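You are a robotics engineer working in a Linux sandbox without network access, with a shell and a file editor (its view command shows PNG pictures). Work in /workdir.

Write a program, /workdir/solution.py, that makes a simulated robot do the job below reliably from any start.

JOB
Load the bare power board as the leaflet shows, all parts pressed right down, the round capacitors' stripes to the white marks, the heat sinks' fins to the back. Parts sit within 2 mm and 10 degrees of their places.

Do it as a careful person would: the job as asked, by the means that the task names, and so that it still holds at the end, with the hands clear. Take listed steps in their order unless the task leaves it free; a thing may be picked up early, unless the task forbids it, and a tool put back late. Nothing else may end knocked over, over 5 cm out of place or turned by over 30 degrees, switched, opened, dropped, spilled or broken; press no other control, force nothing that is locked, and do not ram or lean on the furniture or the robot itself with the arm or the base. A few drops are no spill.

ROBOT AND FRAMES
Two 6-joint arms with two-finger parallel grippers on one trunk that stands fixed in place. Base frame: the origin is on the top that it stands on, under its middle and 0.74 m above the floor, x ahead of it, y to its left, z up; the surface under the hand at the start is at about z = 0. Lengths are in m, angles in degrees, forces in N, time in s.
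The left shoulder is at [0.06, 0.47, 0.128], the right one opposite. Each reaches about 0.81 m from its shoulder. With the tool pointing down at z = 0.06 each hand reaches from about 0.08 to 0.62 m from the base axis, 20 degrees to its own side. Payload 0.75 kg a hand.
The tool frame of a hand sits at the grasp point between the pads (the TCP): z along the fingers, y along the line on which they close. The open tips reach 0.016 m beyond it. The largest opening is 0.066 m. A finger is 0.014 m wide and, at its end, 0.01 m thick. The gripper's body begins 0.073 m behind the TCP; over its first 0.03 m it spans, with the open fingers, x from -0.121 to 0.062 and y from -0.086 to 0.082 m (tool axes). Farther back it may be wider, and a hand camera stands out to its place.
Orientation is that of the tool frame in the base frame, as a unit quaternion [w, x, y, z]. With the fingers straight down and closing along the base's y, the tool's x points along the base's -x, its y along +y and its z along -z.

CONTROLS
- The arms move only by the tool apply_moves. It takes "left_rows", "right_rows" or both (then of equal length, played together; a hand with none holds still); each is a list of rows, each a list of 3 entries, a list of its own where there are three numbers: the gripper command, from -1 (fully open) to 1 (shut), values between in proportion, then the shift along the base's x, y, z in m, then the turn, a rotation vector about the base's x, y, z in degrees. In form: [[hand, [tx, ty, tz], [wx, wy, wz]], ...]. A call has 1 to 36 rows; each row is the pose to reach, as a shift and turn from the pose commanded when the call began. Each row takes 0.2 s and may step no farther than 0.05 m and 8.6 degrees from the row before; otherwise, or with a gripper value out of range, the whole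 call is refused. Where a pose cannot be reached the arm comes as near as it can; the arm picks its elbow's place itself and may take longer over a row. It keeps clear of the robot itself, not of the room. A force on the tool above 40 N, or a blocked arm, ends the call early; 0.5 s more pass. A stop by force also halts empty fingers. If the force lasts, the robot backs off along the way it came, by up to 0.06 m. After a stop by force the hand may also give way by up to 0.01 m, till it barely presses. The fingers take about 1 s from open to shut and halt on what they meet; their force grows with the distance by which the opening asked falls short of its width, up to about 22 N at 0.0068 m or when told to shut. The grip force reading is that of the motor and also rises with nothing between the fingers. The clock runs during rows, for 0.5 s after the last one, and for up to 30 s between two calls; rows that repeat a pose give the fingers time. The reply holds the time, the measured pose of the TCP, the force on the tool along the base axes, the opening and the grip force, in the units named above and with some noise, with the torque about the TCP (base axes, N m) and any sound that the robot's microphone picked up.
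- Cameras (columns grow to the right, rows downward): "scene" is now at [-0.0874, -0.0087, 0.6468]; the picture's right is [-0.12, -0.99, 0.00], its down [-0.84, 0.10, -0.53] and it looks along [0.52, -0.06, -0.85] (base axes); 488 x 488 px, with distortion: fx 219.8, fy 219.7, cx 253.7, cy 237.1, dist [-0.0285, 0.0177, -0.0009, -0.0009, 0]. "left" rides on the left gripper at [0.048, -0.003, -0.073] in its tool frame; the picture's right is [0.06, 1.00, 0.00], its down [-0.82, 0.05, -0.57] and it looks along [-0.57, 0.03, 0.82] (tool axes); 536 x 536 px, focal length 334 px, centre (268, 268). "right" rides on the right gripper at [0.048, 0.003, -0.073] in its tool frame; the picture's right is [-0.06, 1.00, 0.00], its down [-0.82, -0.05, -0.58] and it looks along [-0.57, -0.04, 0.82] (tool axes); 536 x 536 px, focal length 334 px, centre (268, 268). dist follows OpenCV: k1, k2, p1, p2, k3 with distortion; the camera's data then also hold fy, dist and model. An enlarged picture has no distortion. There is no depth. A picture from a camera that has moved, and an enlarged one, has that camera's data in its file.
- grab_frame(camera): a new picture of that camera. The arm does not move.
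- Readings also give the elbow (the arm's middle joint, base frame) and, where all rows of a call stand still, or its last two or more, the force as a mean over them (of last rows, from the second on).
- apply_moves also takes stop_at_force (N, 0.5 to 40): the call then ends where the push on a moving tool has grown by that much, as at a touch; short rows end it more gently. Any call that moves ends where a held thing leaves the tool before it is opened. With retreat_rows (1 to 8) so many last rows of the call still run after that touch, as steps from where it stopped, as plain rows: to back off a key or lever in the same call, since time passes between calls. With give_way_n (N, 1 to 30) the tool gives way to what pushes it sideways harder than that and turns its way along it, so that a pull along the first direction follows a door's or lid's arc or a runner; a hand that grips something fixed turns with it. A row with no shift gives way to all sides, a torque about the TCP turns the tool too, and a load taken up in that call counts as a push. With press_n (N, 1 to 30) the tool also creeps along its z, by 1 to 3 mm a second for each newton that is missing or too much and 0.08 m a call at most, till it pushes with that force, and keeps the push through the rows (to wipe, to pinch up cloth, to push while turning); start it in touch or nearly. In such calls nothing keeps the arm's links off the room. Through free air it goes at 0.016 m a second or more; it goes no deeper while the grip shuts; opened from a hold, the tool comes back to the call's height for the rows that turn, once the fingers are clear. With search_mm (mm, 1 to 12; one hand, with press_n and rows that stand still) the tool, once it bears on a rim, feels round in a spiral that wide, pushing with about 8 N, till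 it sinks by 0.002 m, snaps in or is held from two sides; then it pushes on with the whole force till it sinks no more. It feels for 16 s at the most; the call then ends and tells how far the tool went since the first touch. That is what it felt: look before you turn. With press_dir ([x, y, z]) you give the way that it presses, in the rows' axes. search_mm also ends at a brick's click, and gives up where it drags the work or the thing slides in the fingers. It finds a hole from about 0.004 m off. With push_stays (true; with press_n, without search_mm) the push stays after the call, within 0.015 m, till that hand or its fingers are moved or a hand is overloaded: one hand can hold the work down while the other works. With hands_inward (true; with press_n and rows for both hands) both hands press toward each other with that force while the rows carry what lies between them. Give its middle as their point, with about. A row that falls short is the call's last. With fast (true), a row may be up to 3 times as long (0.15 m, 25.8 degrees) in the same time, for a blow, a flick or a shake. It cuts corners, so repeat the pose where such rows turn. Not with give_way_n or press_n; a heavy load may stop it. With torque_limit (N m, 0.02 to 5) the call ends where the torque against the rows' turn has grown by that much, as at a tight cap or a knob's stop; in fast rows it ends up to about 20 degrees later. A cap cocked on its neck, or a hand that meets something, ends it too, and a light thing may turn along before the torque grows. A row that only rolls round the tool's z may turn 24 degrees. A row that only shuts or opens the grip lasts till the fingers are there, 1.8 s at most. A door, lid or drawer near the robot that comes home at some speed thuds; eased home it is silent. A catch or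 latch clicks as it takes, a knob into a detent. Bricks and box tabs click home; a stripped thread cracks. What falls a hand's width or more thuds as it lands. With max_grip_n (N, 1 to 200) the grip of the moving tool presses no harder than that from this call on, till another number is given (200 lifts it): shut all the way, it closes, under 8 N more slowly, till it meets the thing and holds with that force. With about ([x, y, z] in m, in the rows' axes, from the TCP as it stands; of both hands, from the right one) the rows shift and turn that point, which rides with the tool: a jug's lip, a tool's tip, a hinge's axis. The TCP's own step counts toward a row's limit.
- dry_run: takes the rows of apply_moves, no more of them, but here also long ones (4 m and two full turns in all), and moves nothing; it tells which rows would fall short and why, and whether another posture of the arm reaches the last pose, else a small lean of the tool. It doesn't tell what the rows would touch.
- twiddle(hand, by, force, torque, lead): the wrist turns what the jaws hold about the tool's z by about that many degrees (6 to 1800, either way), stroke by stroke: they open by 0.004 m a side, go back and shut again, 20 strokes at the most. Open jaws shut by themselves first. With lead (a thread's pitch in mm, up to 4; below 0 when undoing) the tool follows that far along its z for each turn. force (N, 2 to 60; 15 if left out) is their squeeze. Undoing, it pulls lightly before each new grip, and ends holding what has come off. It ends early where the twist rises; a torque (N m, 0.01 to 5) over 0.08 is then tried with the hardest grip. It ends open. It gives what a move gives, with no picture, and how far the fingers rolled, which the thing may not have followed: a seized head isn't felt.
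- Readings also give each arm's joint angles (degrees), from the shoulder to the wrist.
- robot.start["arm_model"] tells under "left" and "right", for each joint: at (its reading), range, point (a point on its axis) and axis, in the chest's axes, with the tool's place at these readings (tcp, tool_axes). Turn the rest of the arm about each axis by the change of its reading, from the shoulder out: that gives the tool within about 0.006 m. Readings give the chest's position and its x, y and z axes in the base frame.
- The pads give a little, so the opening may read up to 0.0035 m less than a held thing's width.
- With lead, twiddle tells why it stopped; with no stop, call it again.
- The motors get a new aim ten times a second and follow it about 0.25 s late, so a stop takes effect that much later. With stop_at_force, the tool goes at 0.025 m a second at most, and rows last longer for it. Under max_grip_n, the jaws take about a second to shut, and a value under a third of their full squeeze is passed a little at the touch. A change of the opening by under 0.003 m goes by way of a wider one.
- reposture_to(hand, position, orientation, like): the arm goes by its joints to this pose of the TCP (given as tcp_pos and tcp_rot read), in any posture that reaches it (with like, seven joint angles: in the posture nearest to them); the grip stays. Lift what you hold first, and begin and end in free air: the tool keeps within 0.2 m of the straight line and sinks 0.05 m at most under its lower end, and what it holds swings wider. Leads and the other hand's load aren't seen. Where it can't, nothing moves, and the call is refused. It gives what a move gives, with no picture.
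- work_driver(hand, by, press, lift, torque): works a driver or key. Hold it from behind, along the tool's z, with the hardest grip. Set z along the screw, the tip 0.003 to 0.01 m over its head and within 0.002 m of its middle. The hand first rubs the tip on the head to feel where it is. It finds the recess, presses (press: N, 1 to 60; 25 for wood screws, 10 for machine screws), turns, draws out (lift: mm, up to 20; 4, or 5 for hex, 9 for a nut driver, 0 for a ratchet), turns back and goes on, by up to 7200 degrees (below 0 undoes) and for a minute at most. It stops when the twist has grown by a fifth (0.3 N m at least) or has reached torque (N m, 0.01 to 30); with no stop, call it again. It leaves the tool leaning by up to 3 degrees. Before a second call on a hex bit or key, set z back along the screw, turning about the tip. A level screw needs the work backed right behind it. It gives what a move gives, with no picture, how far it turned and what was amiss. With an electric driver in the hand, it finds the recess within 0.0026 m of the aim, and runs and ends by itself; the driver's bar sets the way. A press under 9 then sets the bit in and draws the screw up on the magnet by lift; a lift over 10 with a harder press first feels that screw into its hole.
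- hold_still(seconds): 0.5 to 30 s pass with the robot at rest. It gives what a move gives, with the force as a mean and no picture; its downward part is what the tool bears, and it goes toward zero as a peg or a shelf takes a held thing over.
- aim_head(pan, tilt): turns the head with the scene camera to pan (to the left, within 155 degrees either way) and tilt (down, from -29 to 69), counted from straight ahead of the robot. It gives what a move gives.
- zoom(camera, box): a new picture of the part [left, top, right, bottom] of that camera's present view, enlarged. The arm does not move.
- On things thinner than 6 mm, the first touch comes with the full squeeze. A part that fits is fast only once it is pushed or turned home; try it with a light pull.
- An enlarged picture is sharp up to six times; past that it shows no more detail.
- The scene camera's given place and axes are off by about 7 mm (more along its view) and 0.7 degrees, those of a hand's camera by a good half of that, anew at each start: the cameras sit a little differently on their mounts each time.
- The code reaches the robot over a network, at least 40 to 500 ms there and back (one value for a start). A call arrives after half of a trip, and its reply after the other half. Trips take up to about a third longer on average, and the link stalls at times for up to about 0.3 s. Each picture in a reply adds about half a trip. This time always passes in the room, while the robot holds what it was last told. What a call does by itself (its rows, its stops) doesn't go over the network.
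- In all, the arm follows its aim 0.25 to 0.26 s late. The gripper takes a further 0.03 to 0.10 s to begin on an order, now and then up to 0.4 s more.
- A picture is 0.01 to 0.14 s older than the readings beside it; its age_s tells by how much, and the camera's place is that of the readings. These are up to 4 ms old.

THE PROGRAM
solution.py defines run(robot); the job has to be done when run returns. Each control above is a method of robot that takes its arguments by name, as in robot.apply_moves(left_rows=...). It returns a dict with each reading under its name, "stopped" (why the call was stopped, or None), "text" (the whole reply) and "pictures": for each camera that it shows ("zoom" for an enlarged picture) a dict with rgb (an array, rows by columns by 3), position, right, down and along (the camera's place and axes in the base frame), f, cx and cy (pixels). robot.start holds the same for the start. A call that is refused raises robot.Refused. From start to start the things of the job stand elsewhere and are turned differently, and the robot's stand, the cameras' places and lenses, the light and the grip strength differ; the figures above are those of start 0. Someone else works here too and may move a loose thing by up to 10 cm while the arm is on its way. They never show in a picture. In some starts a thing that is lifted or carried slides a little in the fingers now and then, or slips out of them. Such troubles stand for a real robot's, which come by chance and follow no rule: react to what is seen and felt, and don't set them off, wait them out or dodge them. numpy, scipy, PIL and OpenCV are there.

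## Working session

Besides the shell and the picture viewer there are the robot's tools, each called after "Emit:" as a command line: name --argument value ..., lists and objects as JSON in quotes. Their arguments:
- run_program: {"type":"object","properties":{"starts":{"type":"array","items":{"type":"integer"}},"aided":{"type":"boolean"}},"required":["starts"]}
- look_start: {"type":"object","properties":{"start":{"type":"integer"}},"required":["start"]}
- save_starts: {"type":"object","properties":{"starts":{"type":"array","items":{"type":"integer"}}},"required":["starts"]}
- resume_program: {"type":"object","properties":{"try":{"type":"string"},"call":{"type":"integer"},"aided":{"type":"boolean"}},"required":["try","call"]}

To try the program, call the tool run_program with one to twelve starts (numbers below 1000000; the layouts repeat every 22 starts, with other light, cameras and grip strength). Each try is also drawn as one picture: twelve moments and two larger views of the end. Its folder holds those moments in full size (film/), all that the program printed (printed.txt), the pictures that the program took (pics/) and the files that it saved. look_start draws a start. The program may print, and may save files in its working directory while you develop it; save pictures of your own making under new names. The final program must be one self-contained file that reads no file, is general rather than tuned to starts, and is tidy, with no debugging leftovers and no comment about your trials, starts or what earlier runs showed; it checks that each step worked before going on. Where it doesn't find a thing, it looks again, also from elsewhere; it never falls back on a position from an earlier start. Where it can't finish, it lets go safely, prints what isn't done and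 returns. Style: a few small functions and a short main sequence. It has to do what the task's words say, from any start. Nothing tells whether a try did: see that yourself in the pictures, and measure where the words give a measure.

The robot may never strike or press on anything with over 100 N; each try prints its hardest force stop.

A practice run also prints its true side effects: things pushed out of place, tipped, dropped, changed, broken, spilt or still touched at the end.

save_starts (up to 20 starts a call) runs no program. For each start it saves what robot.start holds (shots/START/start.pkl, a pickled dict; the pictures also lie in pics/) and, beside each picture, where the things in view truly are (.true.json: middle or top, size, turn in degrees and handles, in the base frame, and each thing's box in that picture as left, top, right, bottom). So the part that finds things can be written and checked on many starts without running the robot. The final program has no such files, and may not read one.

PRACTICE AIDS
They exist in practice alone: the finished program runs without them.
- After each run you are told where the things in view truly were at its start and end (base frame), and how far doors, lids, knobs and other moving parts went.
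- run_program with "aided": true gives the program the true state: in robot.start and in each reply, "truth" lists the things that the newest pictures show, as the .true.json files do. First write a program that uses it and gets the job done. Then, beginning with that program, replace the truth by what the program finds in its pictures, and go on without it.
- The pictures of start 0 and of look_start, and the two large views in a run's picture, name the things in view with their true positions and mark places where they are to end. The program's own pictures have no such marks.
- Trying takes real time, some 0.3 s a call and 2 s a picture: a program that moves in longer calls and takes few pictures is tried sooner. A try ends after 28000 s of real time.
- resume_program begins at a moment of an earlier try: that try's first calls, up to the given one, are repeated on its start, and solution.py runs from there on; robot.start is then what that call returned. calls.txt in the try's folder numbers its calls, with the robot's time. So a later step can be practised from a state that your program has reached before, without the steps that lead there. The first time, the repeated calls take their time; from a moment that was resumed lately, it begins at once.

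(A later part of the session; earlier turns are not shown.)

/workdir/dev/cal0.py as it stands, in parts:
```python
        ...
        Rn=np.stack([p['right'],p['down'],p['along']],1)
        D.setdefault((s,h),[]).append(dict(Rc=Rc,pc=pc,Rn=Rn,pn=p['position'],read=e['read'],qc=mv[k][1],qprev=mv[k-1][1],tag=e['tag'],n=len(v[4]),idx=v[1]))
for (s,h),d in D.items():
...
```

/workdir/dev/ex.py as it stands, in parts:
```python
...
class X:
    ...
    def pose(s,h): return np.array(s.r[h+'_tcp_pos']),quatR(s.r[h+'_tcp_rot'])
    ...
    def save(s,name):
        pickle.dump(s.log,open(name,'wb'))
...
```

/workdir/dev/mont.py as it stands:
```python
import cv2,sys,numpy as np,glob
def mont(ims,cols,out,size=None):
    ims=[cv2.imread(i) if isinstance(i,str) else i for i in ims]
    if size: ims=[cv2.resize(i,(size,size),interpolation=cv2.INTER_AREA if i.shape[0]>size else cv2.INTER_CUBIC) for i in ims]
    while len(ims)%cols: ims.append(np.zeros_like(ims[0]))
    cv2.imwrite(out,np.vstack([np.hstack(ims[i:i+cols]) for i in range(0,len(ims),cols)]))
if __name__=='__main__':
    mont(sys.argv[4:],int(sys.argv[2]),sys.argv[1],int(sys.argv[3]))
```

```bash
cd /workdir
cat > /tmp/b.py <<'E'
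import pickle,sys,cv2,numpy as np
sys.path.insert(0,'dev'); from ex import *
D=pickle.load(open('/tmp/D.pkl','rb'))
u,v=np.meshgrid(np.arange(-150,150,0.2),np.arange(100,-100,-0.2))
P=np.stack([0.35+v/1e3,0.015-u/1e3,0*u+0.04],-1).astype(np.float32)
acc=np.zeros(u.shape+(3,),np.float32); W=np.zeros(u.shape,np.float32)
for s in (1,8,16):
  L=pickle.load(open(f'runs/008_start{s}/log.pkl','rb'))
  for h in('left','right'):
    for e in D[s,h]:
        if e['tag']!='cal': continue
        Y=(P-e['pc'].astype(np.float32))@e['Rc'].astype(np.float32); q=(Y[...,:2]/Y[...,2:]*333.5+267.5).astype(np.float32)
        rgb=L[e['idx']]['pic']['rgb']; m=cv2.erode((cv2.blur(rgb.max(2),(7,7))>75).astype(np.uint8),np.ones((7,7)))
        im=cv2.remap(rgb[...,::-1].astype(np.float32),q[...,0],q[...,1],cv2.INTER_CUBIC)
        w=cv2.remap(m.astype(np.float32),q[...,0],q[...,1],cv2.INTER_LINEAR)*(0.15/Y[...,2])**6*(Y[...,2]>0.05)+1e-9
        acc+=im*w[...,None]; W+=w
im=acc/W[...,None]; cv2.imwrite('/tmp/a.png',im); np.save('/tmp/tex.npy',im)
from scipy.signal import find_peaks
b=im[...,0]
def peaks(p,x):
    i,_=find_peaks(p,prominence=25); return [round(float(np.sum(x[k-4:k+5]*(p[k-4:k+5]-p[k-4:k+5].min()))/np.sum(p[k-4:k+5]-p[k-4:k+5].min())),2) for k in i if 4<k<len(p)-5]
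S=dict(hsA=(-37,62),hsB=(38,62),rect=(-100,62),resA=(-100,15),mt=(6,15),oA=(60,15),lc=(-98,-32),mcA=(-48,-32),rel=(2,-32),ring=(52,-32),mh=(-106,-71),st=(45,-71),oh=(98,-71))
for k,(a,c) in S.items():
    i=int(round((100-c)/.2)); j=int(round((a+150)/.2)); w=130 if k[:2]=='hs' else 110 if k=='mt' else 80
    print(k,peaks(b[i-2:i+3,j-w:j+w].mean(0),u[0,j-w:j+w]-a),peaks(b[i-100:i+100,j-12:j-2].mean(1),v[i-100:i+100,0]-c))
E
python3 /tmp/b.py
```

```text
hsA [-23.64, 16.0, 23.66] [11.23, -6.65]
hsB [-23.65, -16.03, 17.15, 23.79] [11.23, -6.64]
rect [-11.63, -5.02, 11.63] [3.78, -3.81]
resA [-13.23, 2.26, 7.76] [13.13, -13.12]
mt [-20.65, 20.78] [17.8, -17.78]
oA [-8.65, 1.41, 6.16] [8.62, -8.61]
lc [-13.65, 5.23, 13.8] [9.63, -9.78]
mcA [-13.6, 9.15, 13.73] [6.2, -6.23]
rel [-10.65, -7.58, -4.96, 4.98, 7.59, 10.78] [8.64, -8.76]
ring [-12.76, -8.56, -4.52, 8.05, 12.76] [7.64, -7.78]
mh [-8.67, 1.61, 8.81] [5.66, -5.78]
st [-12.6, -4.43, 12.75] [10.65, -10.8]
oh [-14.65, -7.7, 14.76] [5.67, -5.78][ WARN:0@13.031] global loadsave.cpp:1063 imwrite_ Unsupported depth image for selected encoder is fallbacked to CV_8U.
```

View /tmp/a.png

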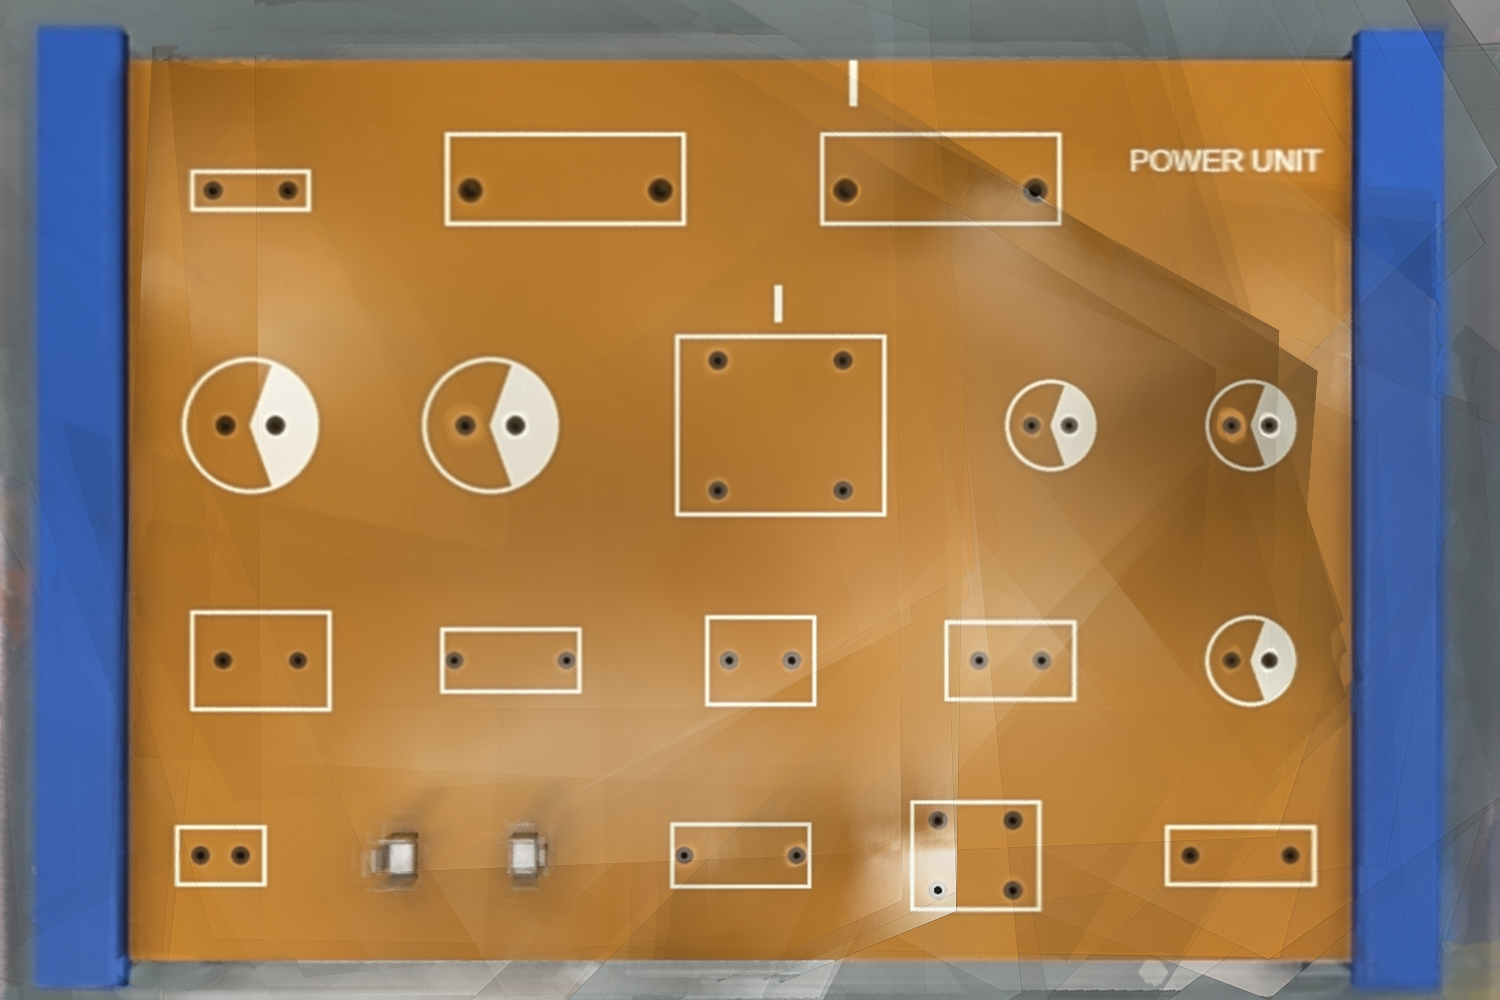

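```bash
mkdir -p /workdir/src; cd /workdir
cat > src/00_head.py <<'E'
"""Loads the bare power board as its leaflet shows.

The hand cameras are first calibrated on the board's print. Every part is then found by fitting
its shape to pictures, picked up, passed between the hands until it is held the right way up,
guided into its holes by sight, pressed home and checked. Lengths are in mm, angles in radians,
poses are 4x4 matrices. A part's frame has its origin in the middle of its seat, z up.
"""
from collections import namedtuple
from functools import cached_property, lru_cache
from itertools import product

import cv2
import numpy as np
from scipy.optimize import least_squares
from scipy.spatial import ConvexHull
from scipy.spatial.distance import cdist
from scipy.spatial.transform import Rotation

cv2.setNumThreads(1)
X, Y, Z = np.eye(3)
DEG = np.pi / 180
norm = np.linalg.norm


class Trouble(Exception):
    """A step did not work."""


# ---------------------------------------------------------------- geometry

def pose(rotation=np.eye(3), place=(0, 0, 0)):
    rotation, place = np.asarray(rotation, float), np.asarray(place, float)
    T = np.zeros(np.broadcast_shapes(rotation.shape[:-2], place.shape[:-1]) + (4, 4))
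    T[..., :3, :3], T[..., :3, 3], T[..., 3, 3] = rotation, place, 1
    return T


def shift(vector):
    return pose(place=vector)


def spin(axis, angle):
    """Rotation matrices about a coordinate axis (0, 1, 2)."""
    angle = np.asarray(angle, float)
    R = np.zeros(angle.shape + (3, 3))
    i, j = (axis + 1) % 3, (axis + 2) % 3
    R[..., axis, axis] = 1
    R[..., i, i] = R[..., j, j] = np.cos(angle)
    R[..., j, i] = np.sin(angle)
    R[..., i, j] = -np.sin(angle)
    return R


def turn(rotvec, about=(0, 0, 0)):
    R = cv2.Rodrigues(np.array(rotvec, float))[0]
    return pose(R, about - R @ about)


def nudge(x):
    return shift(x[3:]) @ turn(x[:3])


def rotvec(T):
    return Rotation.from_matrix(T[..., :3, :3]).as_rotvec()


def inv(T):
    R = np.swapaxes(T[..., :3, :3], -1, -2)
    return pose(R, -(R @ T[..., :3, 3:])[..., 0])


def apply(T, points):
    points = np.asarray(points, float)
    if points.ndim == 1:
        return T[..., :3, :3] @ points + T[..., :3, 3]
    return points @ np.swapaxes(T[..., :3, :3], -1, -2) + T[..., None, :3, 3]


def unit(v):
    return v / (norm(v, axis=-1, keepdims=True) + 1e-12)


def cross(a, b):
    return a[..., [1, 2, 0]] * b[..., [2, 0, 1]] - a[..., [2, 0, 1]] * b[..., [1, 2, 0]]


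def facing(z):
    """A rotation whose z axis is the given direction."""
    x = unit(cross(X if abs(z[0]) < 0.8 else Y, z))
    return np.stack([x, cross(z, x), z], 1)


def directions(n):
    """Evenly spread unit vectors."""
    z = 1 - (2 * np.arange(n) + 1) / n
    angle = np.arange(n) * np.pi * (3 - 5 ** 0.5)
    return np.c_[np.sqrt(1 - z * z) * np.cos(angle), np.sqrt(1 - z * z) * np.sin(angle), z]


def hull_planes(corners):
    return np.unique(ConvexHull(corners).equations.round(5), axis=0)


def blocked(points, eye, solids, slack=0.0):
    """Which points are hidden from the eye by convex solids, each given by its planes."""
    planes = np.concatenate(solids).astype(np.float32)
    first = np.cumsum([0] + [len(s) for s in solids[:-1]])
    here = planes[:, :3] @ points.T.astype(np.float32) + (planes[:, 3:] + slack)
    rate = (planes[:, :3] @ eye + planes[:, 3] + slack).astype(np.float32)[:, None] - here
    t = -here / np.where(rate == 0, 1e-9, rate)
    enter = np.maximum.reduceat(np.where(rate < 0, t, 0), first).clip(0)
    leave = np.minimum.reduceat(np.where(rate >= 0, t, 1), first).clip(None, 1)
    return (enter < leave).any(0)
E
cat > src/10_shapes.py <<'E'
# ---------------------------------------------------------------- the parts' shapes

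Piece = namedtuple("Piece", "corners colour mark", defaults=[False])
PIN = 5.0


def block(x, y, z, colour, bevel=0.0, mark=False):
    """A box with bevelled edges; each extent is a (low, high) pair or a width about zero."""
    low, high = np.array([e if np.ndim(e) else (-e / 2, e / 2) for e in (x, y, z)], float).T
    signs = np.array(list(product((-1, 1), repeat=3)))
    corners = [(low + high) / 2 + signs * ((high - low) / 2 - bevel * (1 - axis)) for axis in (X, Y, Z)]
    return Piece(np.concatenate(corners), colour, mark)


def lathe(profile, colour, axis=2, at=(0, 0, 0), arc=np.pi, sides=32, mark=False):
    """A round body from (radius, height) pairs; with an arc, only the sector about +x."""
    angles = np.linspace(-arc, arc, max(3, round(sides * arc / np.pi)) + 1)
    points = np.array([(r * np.cos(a), r * np.sin(a), h) for r, h in profile for a in angles])
    return Piece(np.roll(points, axis + 1, axis=1) + at, colour, mark)


def cut(piece, axis, level):
    """The piece flattened where it comes closer to zero than the level."""
    corners = piece.corners.copy()
    corners[:, axis] = np.sign(level) * np.maximum(np.sign(level) * corners[:, axis], abs(level))
    return piece._replace(corners=corners)


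def pins(x, y=0.0, radius=0.6):
    profile = [(0.15, -PIN), (radius, 1.5 - PIN), (radius, 0)]
    spots = product((-x, x), {-y, y})
    return [lathe(profile, "pin", at=(a, b, 0), sides=8) for a, b in spots]


def header(length, colour):
    return [block(length, 10, (0, 3.5), colour, 0.6),
            block(length, 10, (3.5, 13), colour, 0.3),
            block(length - 2.8, 7.2, (12, 13.05), "hollow", mark=True)]


def can(radius, height, colour, stripe):
    r, h = radius, height
    return [lathe([(r - 0.6, 0), (r, 0.6), (r, 2), (r - 0.5, 2.6)], colour),
            lathe([(r - 0.5, 2.6), (r, 3.6), (r, h - 1), (r - 1, h)], colour),
            lathe([(r * 0.6, 4), (r + 0.1, 4), (r + 0.1, h - 1), (r - 0.95, h + 0.1), (r * 0.6, h + 0.1)],
                  "white", arc=stripe * DEG, mark=True),
            lathe([(r * 0.62, h - 1), (r * 0.62, h + 0.15)], "metal", mark=True)]


def transformer(length, width, height, core, tape, coil, colour):
    coil_length, coil_width, coil_low, coil_high = coil
    winding = block(coil_length, coil_width, (coil_low, coil_high), colour, 2.0)
    return [block(length, width, (0, 4), "black", 0.7),
            block(length, core, (4, height), "black", 0.7),
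            block(length + 0.2, tape, (4, height + 0.1), colour, 0.3, mark=True),
            cut(winding, 1, core / 2), cut(winding, 1, -core / 2)]


def line_choke():
    coils = [lathe([(4, 5), (7.5, 8), (7.5, 21), (5.5, 23)], "copper", sides=16) for _ in (0, 1)]
    coils = [c._replace(corners=c.corners * (0.68, 1, 1) + (x, 0, 0)) for c, x in zip(coils, (-5.5, 5.5))]
    return [block(26, 18, (0, 4), "black", 0.7), block(24, 8, (4, 25), "black", 0.7),
            *[cut(c, 1, side) for c in coils for side in (-4, 4)]]


def ring_choke():
    middle = (0, 0, 15)
    return [block(24, 14, (0, 3.5), "black", 0.7),
            lathe([(9, -5.5), (11, -4), (11.8, -1.5), (11.8, 1.5), (11, 4), (9, 5.5)], "copper", 1, middle),
            lathe([(4.5, -5.6), (4.5, 5.6)], "hollow", 1, middle, sides=16)]


def heat_sink():
    fins = [block((x - 0.65, x + 0.65), (1.5, 10.5), (0, 30), "metal") for x in np.linspace(-22.35, 22.35, 8)]
    return [block(46, 3, (0, 30), "metal"), *fins, block(10, (-6, -1.5), (0.3, 16), "black", 0.5),
            lathe([(2.3, -6.8), (2.3, -6)], "metal", 1, (0, 0, 12), sides=16)]


def fuse():
    caps = [lathe([(3.15, side * 9.5), (3.15, side * 15)], "metal", 0, sides=16) for side in (-1, 1)]
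    return [lathe([(3, -9.5), (3, 9.5)], "white", 0, sides=16), *caps]


def cover():
    return [block(38, 14, (0, 13), "green", 0.6), block(35, 11, (-0.05, 1), "hollow", mark=True)]


class Shape:
    """Convex pieces, with samples of their edges and faces for fitting to pictures."""

    def __init__(self, pieces):
        self.pieces = pieces
        self.solids = [hull_planes(p.corners) for p in pieces]
        self.corners = np.concatenate([p.corners for p in pieces])
        body = np.concatenate([p.corners for p in pieces if p.colour != "pin"])
        self.middle = (body.min(0) + body.max(0)) / 2
        self.half = np.ptp(body, axis=0) / 2
        self.radius = norm(self.corners - self.middle, axis=1).max()
        self.colours = sorted({p.colour for p in pieces})

    def depth_in(self, points, k):
        return -(points @ self.solids[k][:, :3].T + self.solids[k][:, 3]).max(1)

    def edges_of(self, k):
        """Rows of point, tangent, both faces' normals, weight as an outline, weight as a crease."""
        piece, rows = self.pieces[k], []
        hull = ConvexHull(piece.corners)
        for face, others in enumerate(hull.neighbors):
            for corner, other in enumerate(others):
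                n1, n2 = hull.equations[[face, other], :3]
                if other > face and n1 @ n2 < 0.9995:
                    a, b = piece.corners[np.delete(hull.simplices[face], corner)]
                    count = int(norm(b - a) / 0.9) + 1
                    step = norm(b - a) / count * (1.5 if piece.colour == "pin" else 1)
                    crease = 0 if n1 @ n2 > 0.8 or piece.colour == "pin" else 0.2 if n1 @ n2 > 0.5 else 0.45
                    crease = 1 if piece.mark and n1 @ n2 < 0.3 else crease
                    rows += [[*(a + (b - a) * (i + 0.5) / count), *unit(b - a), *n1, *n2, step, step * crease]
                             for i in range(count)]
        rows = np.array(rows)
        for j, other in enumerate(self.pieces):
            if j != k:
                depth = self.depth_in(rows[:, :3], j)
                rows[depth > 0.04, 12:] = 0
                rows[depth > -0.2, 12:] *= 0.3 if other.colour == piece.colour else 1
        return rows[rows[:, 12] > 0]

    def faces_of(self, k):
        """Rows of point, normal times area, colour number."""
        piece, rng = self.pieces[k], np.random.default_rng(0)
        hull = ConvexHull(piece.corners)
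        corners = piece.corners[hull.simplices]
        area = norm(cross(corners[:, 1] - corners[:, 0], corners[:, 2] - corners[:, 0]), axis=1) / 2
        count = int(area.sum() / 4) + 1
        face = np.searchsorted(np.cumsum(area), (np.arange(count) + 0.5) / count * area.sum())
        points = np.einsum("ni,nij->nj", rng.dirichlet([1, 1, 1], count), corners[face])
        rows = np.c_[points, hull.equations[face, :3] * area.sum() / count,
                     np.full(count, self.colours.index(piece.colour))]
        buried = [self.depth_in(points, j) > -0.01 for j in range(len(self.pieces)) if j != k]
        return rows[~np.any(buried, axis=0)]

    @cached_property
    def edges(self):
        return np.concatenate([self.edges_of(k) for k in range(len(self.pieces))])

    @cached_property
    def faces(self):
        return np.concatenate([self.faces_of(k) for k in range(len(self.pieces))])

    def edges_from(self, eye):
        """Points, tangents and weights of the edges that show from an eye in the shape's frame."""
        rows = self.edges
        sight = eye - rows[:, :3]
        front1, front2 = (rows[:, 6:9] * sight).sum(1) > 0, (rows[:, 9:12] * sight).sum(1) > 0
        weight = np.where(front1 != front2, rows[:, 12], rows[:, 13] * front1)
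        rows, weight = rows[weight > 0], weight[weight > 0]
        shown = ~blocked(rows[:, :3], eye, self.solids, 0.12)
        rows, weight = rows[shown], weight[shown]
        return rows[:, :3], rows[:, 3:6], weight * norm(cross(rows[:, 3:6], unit(eye - rows[:, :3])), axis=1)

    def faces_from(self, eye):
        """Points, apparent areas and colour numbers of the faces that show from an eye."""
        area = (self.faces[:, 3:6] * unit(eye - self.faces[:, :3])).sum(1)
        rows, area = self.faces[area > 0], area[area > 0]
        shown = ~blocked(rows[:, :3], eye, self.solids, 0.03)
        return rows[shown, :3], area[shown], rows[shown, 6].astype(int)


SHAPES = {name: Shape(pieces) for name, pieces in {
    "fuse": fuse(),
    "fuse cover": cover(),
    "output header": header(28, "white") + pins(10),
    "mains header": header(16, "orange") + pins(4),
    "bridge rectifier": [block(22, 6, (0, 19), "black", 0.9)] + pins(7.55),
    "relay": [block(20, 16, (0, 17), "teal", 0.9)] + pins(6.25),
    "mains capacitor": [block(26, 11, (0, 19), "yellow", 1.0)] + pins(11.25),
    "ring choke": ring_choke() + pins(6.25),
    "line choke": line_choke() + pins(7.5),
    "output capacitor": can(8, 25, "blue", 33) + pins(3.75, radius=0.5),
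    "standby transformer": transformer(24, 20, 20, 8.4, 4.4, (17, 19, 5, 17), "red") + pins(7.5, 7),
    "main transformer": transformer(40, 34, 30, 14, 8, (30, 31, 5, 25), "yellow") + pins(12.5, 13),
    "heat sink": heat_sink() + pins(19, radius=0.9),
    "reservoir capacitor": can(12.5, 35, "brown", 27) + pins(5),
}.items()}
E
cat > src/20_vision.py <<'E'
# ---------------------------------------------------------------- fitting shapes to pictures

HUES = {"yellow": (50, 10, 0.45), "orange": (20, 9, 0.55), "copper": (22, 12, 0.4), "red": (2, 9, 0.47),
        "brown": (12, 14, 0.27), "blue": (224, 16, 0.36), "teal": (177, 14, 0.42), "green": (135, 20, 0.36),
        "foam": (348, 18, 0.17), "board": (32, 9, 0.5)}


def soft(x):
    return 0.5 + 0.5 * np.tanh(x)


def sample(image, pixels):
    """Values of an image at an array of (column, row) positions."""
    flat = pixels.astype(np.float32).reshape(len(pixels), -1, 2)
    return cv2.remap(image, flat, None, cv2.INTER_LINEAR).reshape(pixels.shape[:-1] + image.shape[2:])


def likeness(hsv, colour):
    """How well pixels agree with a named colour, from 0 to 1."""
    hue, saturation, value = np.moveaxis(hsv, -1, 0)
    if colour in HUES:
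        middle, spread, least = HUES[colour]
        off = (hue - middle + 180) % 360 - 180
        return np.exp(-0.5 * (off / spread) ** 4) * soft((saturation - least) / 0.08)
    grey = soft((0.33 - saturation * np.minimum(1, value / 0.2)) / 0.06)
    if colour == "black":
        return grey * soft((0.42 - value) / 0.1)
    if colour == "white":
        return grey * soft((value - 0.27) / 0.07)
    return grey if colour == "metal" else np.ones_like(hue)


def colour_gain(hsv, colour):
    """Evidence per mm2: a bright colour speaks for a shape, a grey can only speak against it."""
    return 0.1 * (likeness(hsv, colour) - (0.45 if colour in HUES else 1))


class View:
    """A picture with its camera's pose and the convex things known to block its sight."""

    def __init__(self, rgb, focal, centre, camera, screens=()):
        self.rgb, self.focal, self.centre = rgb, focal, np.array(centre)
        self.camera, self.screens = camera, list(screens)

    @property
    def eye(self):
        return self.camera[:3, 3]

    def project(self, points):
        local = (points - self.eye) @ self.camera[:3, :3]
        return self.centre + self.focal * local[..., :2] / np.maximum(local[..., 2:], 1e-3)

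    def rays(self, pixels):
        flat = (np.asarray(pixels, float) - self.centre) / self.focal
        return unit(np.insert(flat, 2, 1, axis=-1) @ self.camera[:3, :3].T)

    def on_level(self, pixels, height):
        rays = self.rays(pixels)
        return self.eye + rays * (height - self.eye[2]) / np.minimum(rays[..., 2:], -1e-3)

    def shows(self, points, margin=3):
        pixels = self.project(points)
        inside = ((pixels > margin) & (pixels < len(self.rgb) - 1 - margin)).all(-1)
        return inside & ~blocked(points, self.eye, self.screens) if self.screens else inside

    @cached_property
    def hsv(self):
        return cv2.cvtColor(cv2.GaussianBlur(self.rgb.astype(np.float32) / 255, (0, 0), 1), cv2.COLOR_RGB2HSV)

    @cached_property
    def slopes(self):
        """Column and row derivatives of log colour, scaled so that a step reads as its height."""
        log = cv2.GaussianBlur(np.log(self.rgb.astype(np.float32) + 25), (0, 0), 1.1)
        return [cv2.Sobel(log, -1, *order, scale=0.25) for order in ((1, 0), (0, 1))]

    def contrast(self, pixels, normals):
        """Strength of the edges that run across the normals."""
        dx, dy = (sample(s, pixels) for s in self.slopes)
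        nx, ny = normals[..., :1].astype(np.float32), normals[..., 1:].astype(np.float32)
        across, along = dx * nx + dy * ny, dx * ny - dy * nx
        return np.sqrt(np.maximum(np.einsum("...c,...c", across, across) - 3 * np.einsum("...c,...c", along, along), 0))


def support(contrast):
    return contrast ** 2 / (contrast ** 2 + 0.06 ** 2)


def probe(view, points, tangents, reach, steps=10):
    """Pixels on short lines across the given edges, the lines' directions in the picture and in space."""
    pixels = view.project(points)
    along = unit(view.project(points + 0.1 * tangents) - pixels)
    normals = along[:, ::-1] * (-1, 1)
    scale = view.focal / ((points - view.eye) @ view.camera[:3, 2])
    offsets = np.linspace(-reach, reach, 2 * steps + 1)
    lines = pixels[:, None] + normals[:, None] * (scale[:, None] * offsets)[..., None]
    flat = (pixels - view.centre) / view.focal
    ways = np.c_[normals, -(normals * flat).sum(1)] @ view.camera[:3, :3].T
    return lines, normals, ways


def best_peak(profiles, reach, quality):
    """Offset and merit of the best peak of each profile, the nearer ones being preferred."""
    offsets = np.linspace(-reach, reach, profiles.shape[1])
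    left, middle, right = profiles[:, :-2], profiles[:, 1:-1], profiles[:, 2:]
    merit = quality(middle) * ((middle >= left) & (middle > right)) * np.exp(-2 * (offsets[1:-1] / reach) ** 2)
    row, k = np.arange(len(profiles)), merit.argmax(1)
    bend = np.minimum((left - 2 * middle + right)[row, k], -1e-6)
    fine = np.clip(0.5 * (left - right)[row, k] / bend, -0.5, 0.5)
    return offsets[k + 1] + fine * (offsets[1] - offsets[0]), merit[row, k]


def solve_step(jacobian, offsets, weights, scale, stiffness, pull):
    """A robust Gauss-Newton step; the prior has the given stiffness and wants the step `pull`."""
    x = np.zeros(jacobian.shape[1])
    for _ in range(3):
        w = weights / (1 + ((offsets - jacobian @ x) / scale) ** 2)
        x = np.linalg.solve(jacobian.T @ (jacobian * w[:, None]) + stiffness,
                            jacobian.T @ (w * offsets) + stiffness @ pull)
    return x


def shown_edges(shape, T, view):
    points, tangents, weights = shape.edges_from(apply(inv(T), view.eye))
    keep = view.shows(apply(T, points))
    return points[keep], tangents[keep], weights[keep]


def refine(shape, T, views, reaches=(2.5, 2, 1.5, 1, 0.7, 0.5), stiffness=np.diag([3, 3, 3, 0.02, 0.02, 0.02])):
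    """Moves a pose until the shape's edges lie on those in the views."""
    start = T
    for count, reach in enumerate(reaches):
        if count % 2 == 0:
            edges = [shown_edges(shape, T, view) for view in views]
        middle, rows = apply(T, shape.middle), []
        for view, (points, tangents, weights) in zip(views, edges):
            if len(points):
                points = apply(T, points)
                lines, normals, ways = probe(view, points, tangents @ T[:3, :3].T, reach)
                offsets, merit = best_peak(view.contrast(lines, normals[:, None]), reach,
                                           lambda c: support(c) * (0.6 + 0.4 * np.tanh(c / 0.4)))
                rows.append(np.c_[cross(points - middle, ways), ways, offsets, merit * weights])
        if not rows:
            break
        rows = np.concatenate(rows)
        pull = np.r_[rotvec(start @ inv(T)), apply(start, shape.middle) - middle]
        x = solve_step(rows[:, :6], rows[:, 6], rows[:, 7], reach / 2.5, stiffness, pull)
        T = shift(x[3:]) @ turn(x[:3], middle) @ T
    return T


def judge(shape, T, views):
    """The evidence that the shape has this pose, and the share of its edges that are seen."""
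    score, found, total = 0.0, 0.0, 1e-6
    for view in views:
        points, tangents, weights = shown_edges(shape, T, view)
        if len(points) < 5:
            continue
        lines, normals, _ = probe(view, apply(T, points), tangents @ T[:3, :3].T, 0.55, 5)
        merit = best_peak(view.contrast(lines, normals[:, None]), 0.55, support)[1]
        score, found, total = score + weights @ (merit - 0.35), found + weights @ merit, total + weights.sum()
        points, areas, colours = shape.faces_from(apply(inv(T), view.eye))
        points = apply(T, points)
        areas = areas * view.shows(points)
        column, row = view.project(points).round().astype(int).clip(0, len(view.rgb) - 1).T
        hsv = view.hsv[row, column]
        score += sum(areas[colours == k] @ colour_gain(hsv[colours == k], c) for k, c in enumerate(shape.colours))
    return score, found / total


@lru_cache(maxsize=None)
def templates(shape):
    """Sparse outlines and colours of a shape from all sides, for the coarse search."""
    def spread(weights, count):
        return np.searchsorted(np.cumsum(weights), (np.arange(count) + 0.5) / count * weights.sum())

    result = []
    for sight in directions(200):
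        R, eye = facing(sight).T, shape.middle - 200 * sight
        points, tangents, weights = shape.edges_from(eye)
        spots, areas, colours = shape.faces_from(eye)
        i, j = spread(weights, 56), spread(areas, 20)
        local = (np.r_[points[i], spots[j]] - shape.middle) @ R.T
        flat = (local[:, 0] + 1j * local[:, 1]) / (1 + local[:, 2] / 200)
        heading = tangents[i] @ R.T
        result.append((R, flat, np.arctan2(heading[:, 0], -heading[:, 1]), colours[j], weights.sum(), areas.sum()))
    return [np.array(column) for column in zip(*result)]


def evidence_maps(shape, view, frame, size):
    """Edge evidence in 12 directions, then colour evidence, on a 1 mm grid in the frame's x-y plane."""
    fine = (np.arange(5 * (2 * size + 1)) - 5 * size - 2) / 5
    grid = np.stack([*np.meshgrid(fine, fine), np.zeros((len(fine),) * 2)], -1)
    flat = View(sample(view.rgb, view.project(grid @ frame[:3, :3].T + frame[:3, 3])), 1, (0, 0), frame)
    dx, dy = flat.slopes
    xx, yy, xy = (dx * dx).sum(-1), (dy * dy).sum(-1), (dx * dy).sum(-1)
    strength = support(np.sqrt(np.hypot(xx - yy, 2 * xy)) / 1.5)
    heading = np.arctan2(2 * xy, xx - yy)
    maps = []
    for angle in np.arange(12) * np.pi / 6:
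        match = cv2.blur(strength * np.exp(4 * (np.cos(heading - angle) - 1)), (2, 2))
        near = cv2.dilate(match, np.ones((5, 5)))[2::5, 2::5]
        maps.append(0.5 * near + 0.5 * cv2.dilate(near, cv2.getStructuringElement(cv2.MORPH_CROSS, (3, 3))))
    maps += [colour_gain(flat.hsv[2::5, 2::5], colour) * 5 + 0.5 for colour in shape.colours]
    return (np.array(maps).clip(0, 1) * 255).astype(np.uint8)


def guesses(shape, view, place, slack, count):
    """The likeliest rough poses of a shape whose middle appears within slack of a place."""
    frame = pose(facing(unit(place - view.eye)), place)
    size = int(shape.radius * 1.1 + slack + 2)
    maps = evidence_maps(shape, view, frame, size)
    windows = np.lib.stride_tricks.sliding_window_view(maps, (2 * slack + 1,) * 2, axis=(1, 2))
    rotations, flat, heading, colours, length, area = templates(shape)
    found = []
    for angle in np.arange(30) * np.pi / 15:
        at = flat * np.exp(1j * angle) + (size - slack) * (1 + 1j)
        layer = np.c_[np.round((heading + angle) / np.pi * 12).astype(int) % 12, colours + 12]
        values = windows[layer, at.imag.round().astype(int), at.real.round().astype(int)].reshape(*at.shape, -1)
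        edge = values[:, :56].sum(1, dtype=np.uint16) / np.float32(56 * 255)
        tint = values[:, 56:].sum(1, dtype=np.uint16) / np.float32(20 * 255)
        score = (edge - 0.42) * length[:, None] + (tint - 0.5) / 5 * area[:, None]
        for k in np.argsort(-score.max(1))[:12]:
            row, column = divmod(score[k].argmax(), 2 * slack + 1)
            T = frame @ pose(spin(2, angle) @ rotations[k], (column - slack, row - slack, 0)) @ shift(-shape.middle)
            found.append((score[k].max(), T))
    return distinct(shape, found, count, 20 * DEG, 4)


def distinct(shape, scored, count, angle, distance):
    """The best poses of (score, pose) pairs, without near copies."""
    chosen = []
    for _, T in sorted(scored, key=lambda pair: -pair[0]):
        if not any(np.sum(T[:3, :3] * (U @ twin)[:3, :3]) > 1 + 2 * np.cos(angle)
                   and norm(apply(T, shape.middle) - apply(U, shape.middle)) < distance
                   for U in chosen for twin in twins(shape)):
            chosen.append(T)
            if len(chosen) == count:
                break
    return chosen


@lru_cache(maxsize=None)
def twins(shape):
    """The turns that leave a shape looking the same."""
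    if shape is SHAPES["fuse"]:
        return [turn(a * X) @ turn(b * Z) for a in np.arange(16) * np.pi / 8 for b in (0, np.pi)]
    one_way = ("heat sink", "output capacitor", "reservoir capacitor")
    return [np.eye(4)] + [turn(np.pi * Z)] * all(shape is not SHAPES[name] for name in one_way)


@lru_cache(maxsize=None)
def lookalikes(shape):
    """The turns that leave a shape's body in about the same space."""
    if shape in (SHAPES["output capacitor"], SHAPES["reservoir capacitor"]):
        turns = [spin(0, a) @ spin(2, b) for a in (0, np.pi) for b in np.arange(12) * np.pi / 6]
    else:
        turns = [R for R in Rotation.create_group("O").as_matrix() if abs(abs(R) @ shape.half - shape.half).max() < 3.6]
    return distinct(shape, [(0, pose(R, shape.middle - R @ shape.middle)) for R in turns], 24, 0.1, 1)


Fit = namedtuple("Fit", "score share pose")


def best_fit(shape, starts, views, **options):
    poses = [refine(shape, T, views, **options) for T in starts]
    return max((Fit(*judge(shape, T, views), T) for T in poses), key=lambda fit: fit.score)


def locate(shape, views, place, slack=8):
    """The pose of a shape that lies near a place, whichever way up it is."""
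    starts = [T for view in views for T in guesses(shape, view, place, slack, 16 // len(views))]
    fit = best_fit(shape, starts, views)
    return best_fit(shape, [fit.pose @ other for other in lookalikes(shape)], views)
E
cat > dev/lib.py <<'E'
import glob,os
os.environ.setdefault('OPENBLAS_NUM_THREADS','1')
for _f in sorted(glob.glob('/workdir/src/*.py')):
    exec(compile(open(_f).read(),_f,'exec'),globals())
import pickle,time,sys,json
np.set_printoptions(precision=2,suppress=True,linewidth=170)
from mont import mont
def draw(view,items,text=''):
    im=view.rgb[...,::-1].copy()
    for shape,T in items:
        p,t,w=shown_edges(shape,T,view)
        for q,ww in zip(view.project(apply(T,p)),w):
            cv2.circle(im,(int(q[0]*16),int(q[1]*16)),16,(0,255,0) if ww>0.45 else (255,0,255),-1,cv2.LINE_AA,4)
    cv2.putText(im,text,(5,22),0,0.7,(0,0,255),2)
    return im
def rawview(p):
    return View(p['rgb'],p['f'],(p['cx']-.5,p['cy']-.5),pose(cv2.Rodrigues(cv2.Rodrigues(np.stack([p['right'],p['down'],p['along']],1))[0])[0],p['position']*1e3))
E
cat > dev/t_fit.py <<'E'
from lib import *
def items():
  out=[]
  for s in (1,2,5,9):
    L=pickle.load(open(f'/workdir/runs/006_start{s}/log.pkl','rb')); seen=[]
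    for i,e in enumerate(L):
        if e['tag'].startswith('zoom'):
            k=e['key']
            if any(n==k['name'] and norm(np.array(c)-k['centre'])<0.02 for n,c in seen): continue
            seen.append((k['name'],k['centre'])); out.append((k['name'].replace('ceramic ',''),s,i,rawview(e['pic']),k))
  return sorted(out,key=lambda o:o[:3])
if __name__=='__main__':
  A=[];res={}
  for name,s,i,v,k in items():
    if len(sys.argv)>1 and not any(a in name for a in sys.argv[1:]): continue
    t=time.time(); sh=SHAPES[name]
    c=np.array(k['centre'])*1e3; place=v.eye+v.rays((268,268))*norm(c-v.eye)
    f=locate(sh,[v],place,16)
    tilt=np.degrees(np.arccos(f.pose[2,2])); res[name,s,i]=f
    txt=f"{s}/{i} {f.score:.0f} {f.share:.2f} t{tilt:.0f}/{k['tilt']} d{norm(apply(f.pose,sh.middle)-v.eye)-norm(c-v.eye):.0f}"
    print(name,txt,round(time.time()-t,1)) if abs(tilt-k['tilt'])>10 and name!='fuse' else 0
    A.append(draw(v,[(sh,f.pose)],txt))
  for j in range(0,len(A),24): mont(A[j:j+24],6,f'/tmp/p{j//24}.png',320)
  pickle.dump({k:tuple(f) for k,f in res.items()},open('/tmp/fits.pkl','wb'))
E
cd dev; time python3 t_fit.py
```

```text
heat sink 1/8 216 0.72 t103/90 d-1 2.6
heat sink 5/12 145 0.61 t78/90 d1 1.8
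heat sink 9/7 110 0.56 t48/126 d-3 1.7
ring choke 5/11 44 0.51 t73/93 d8 1.0
standby transformer 1/13 46 0.52 t13/0 d-1 2.2
standby transformer 9/12 46 0.53 t19/0 d2 1.4
real	1m32.617s
user	1m24.119s
sys	0m8.176s
```

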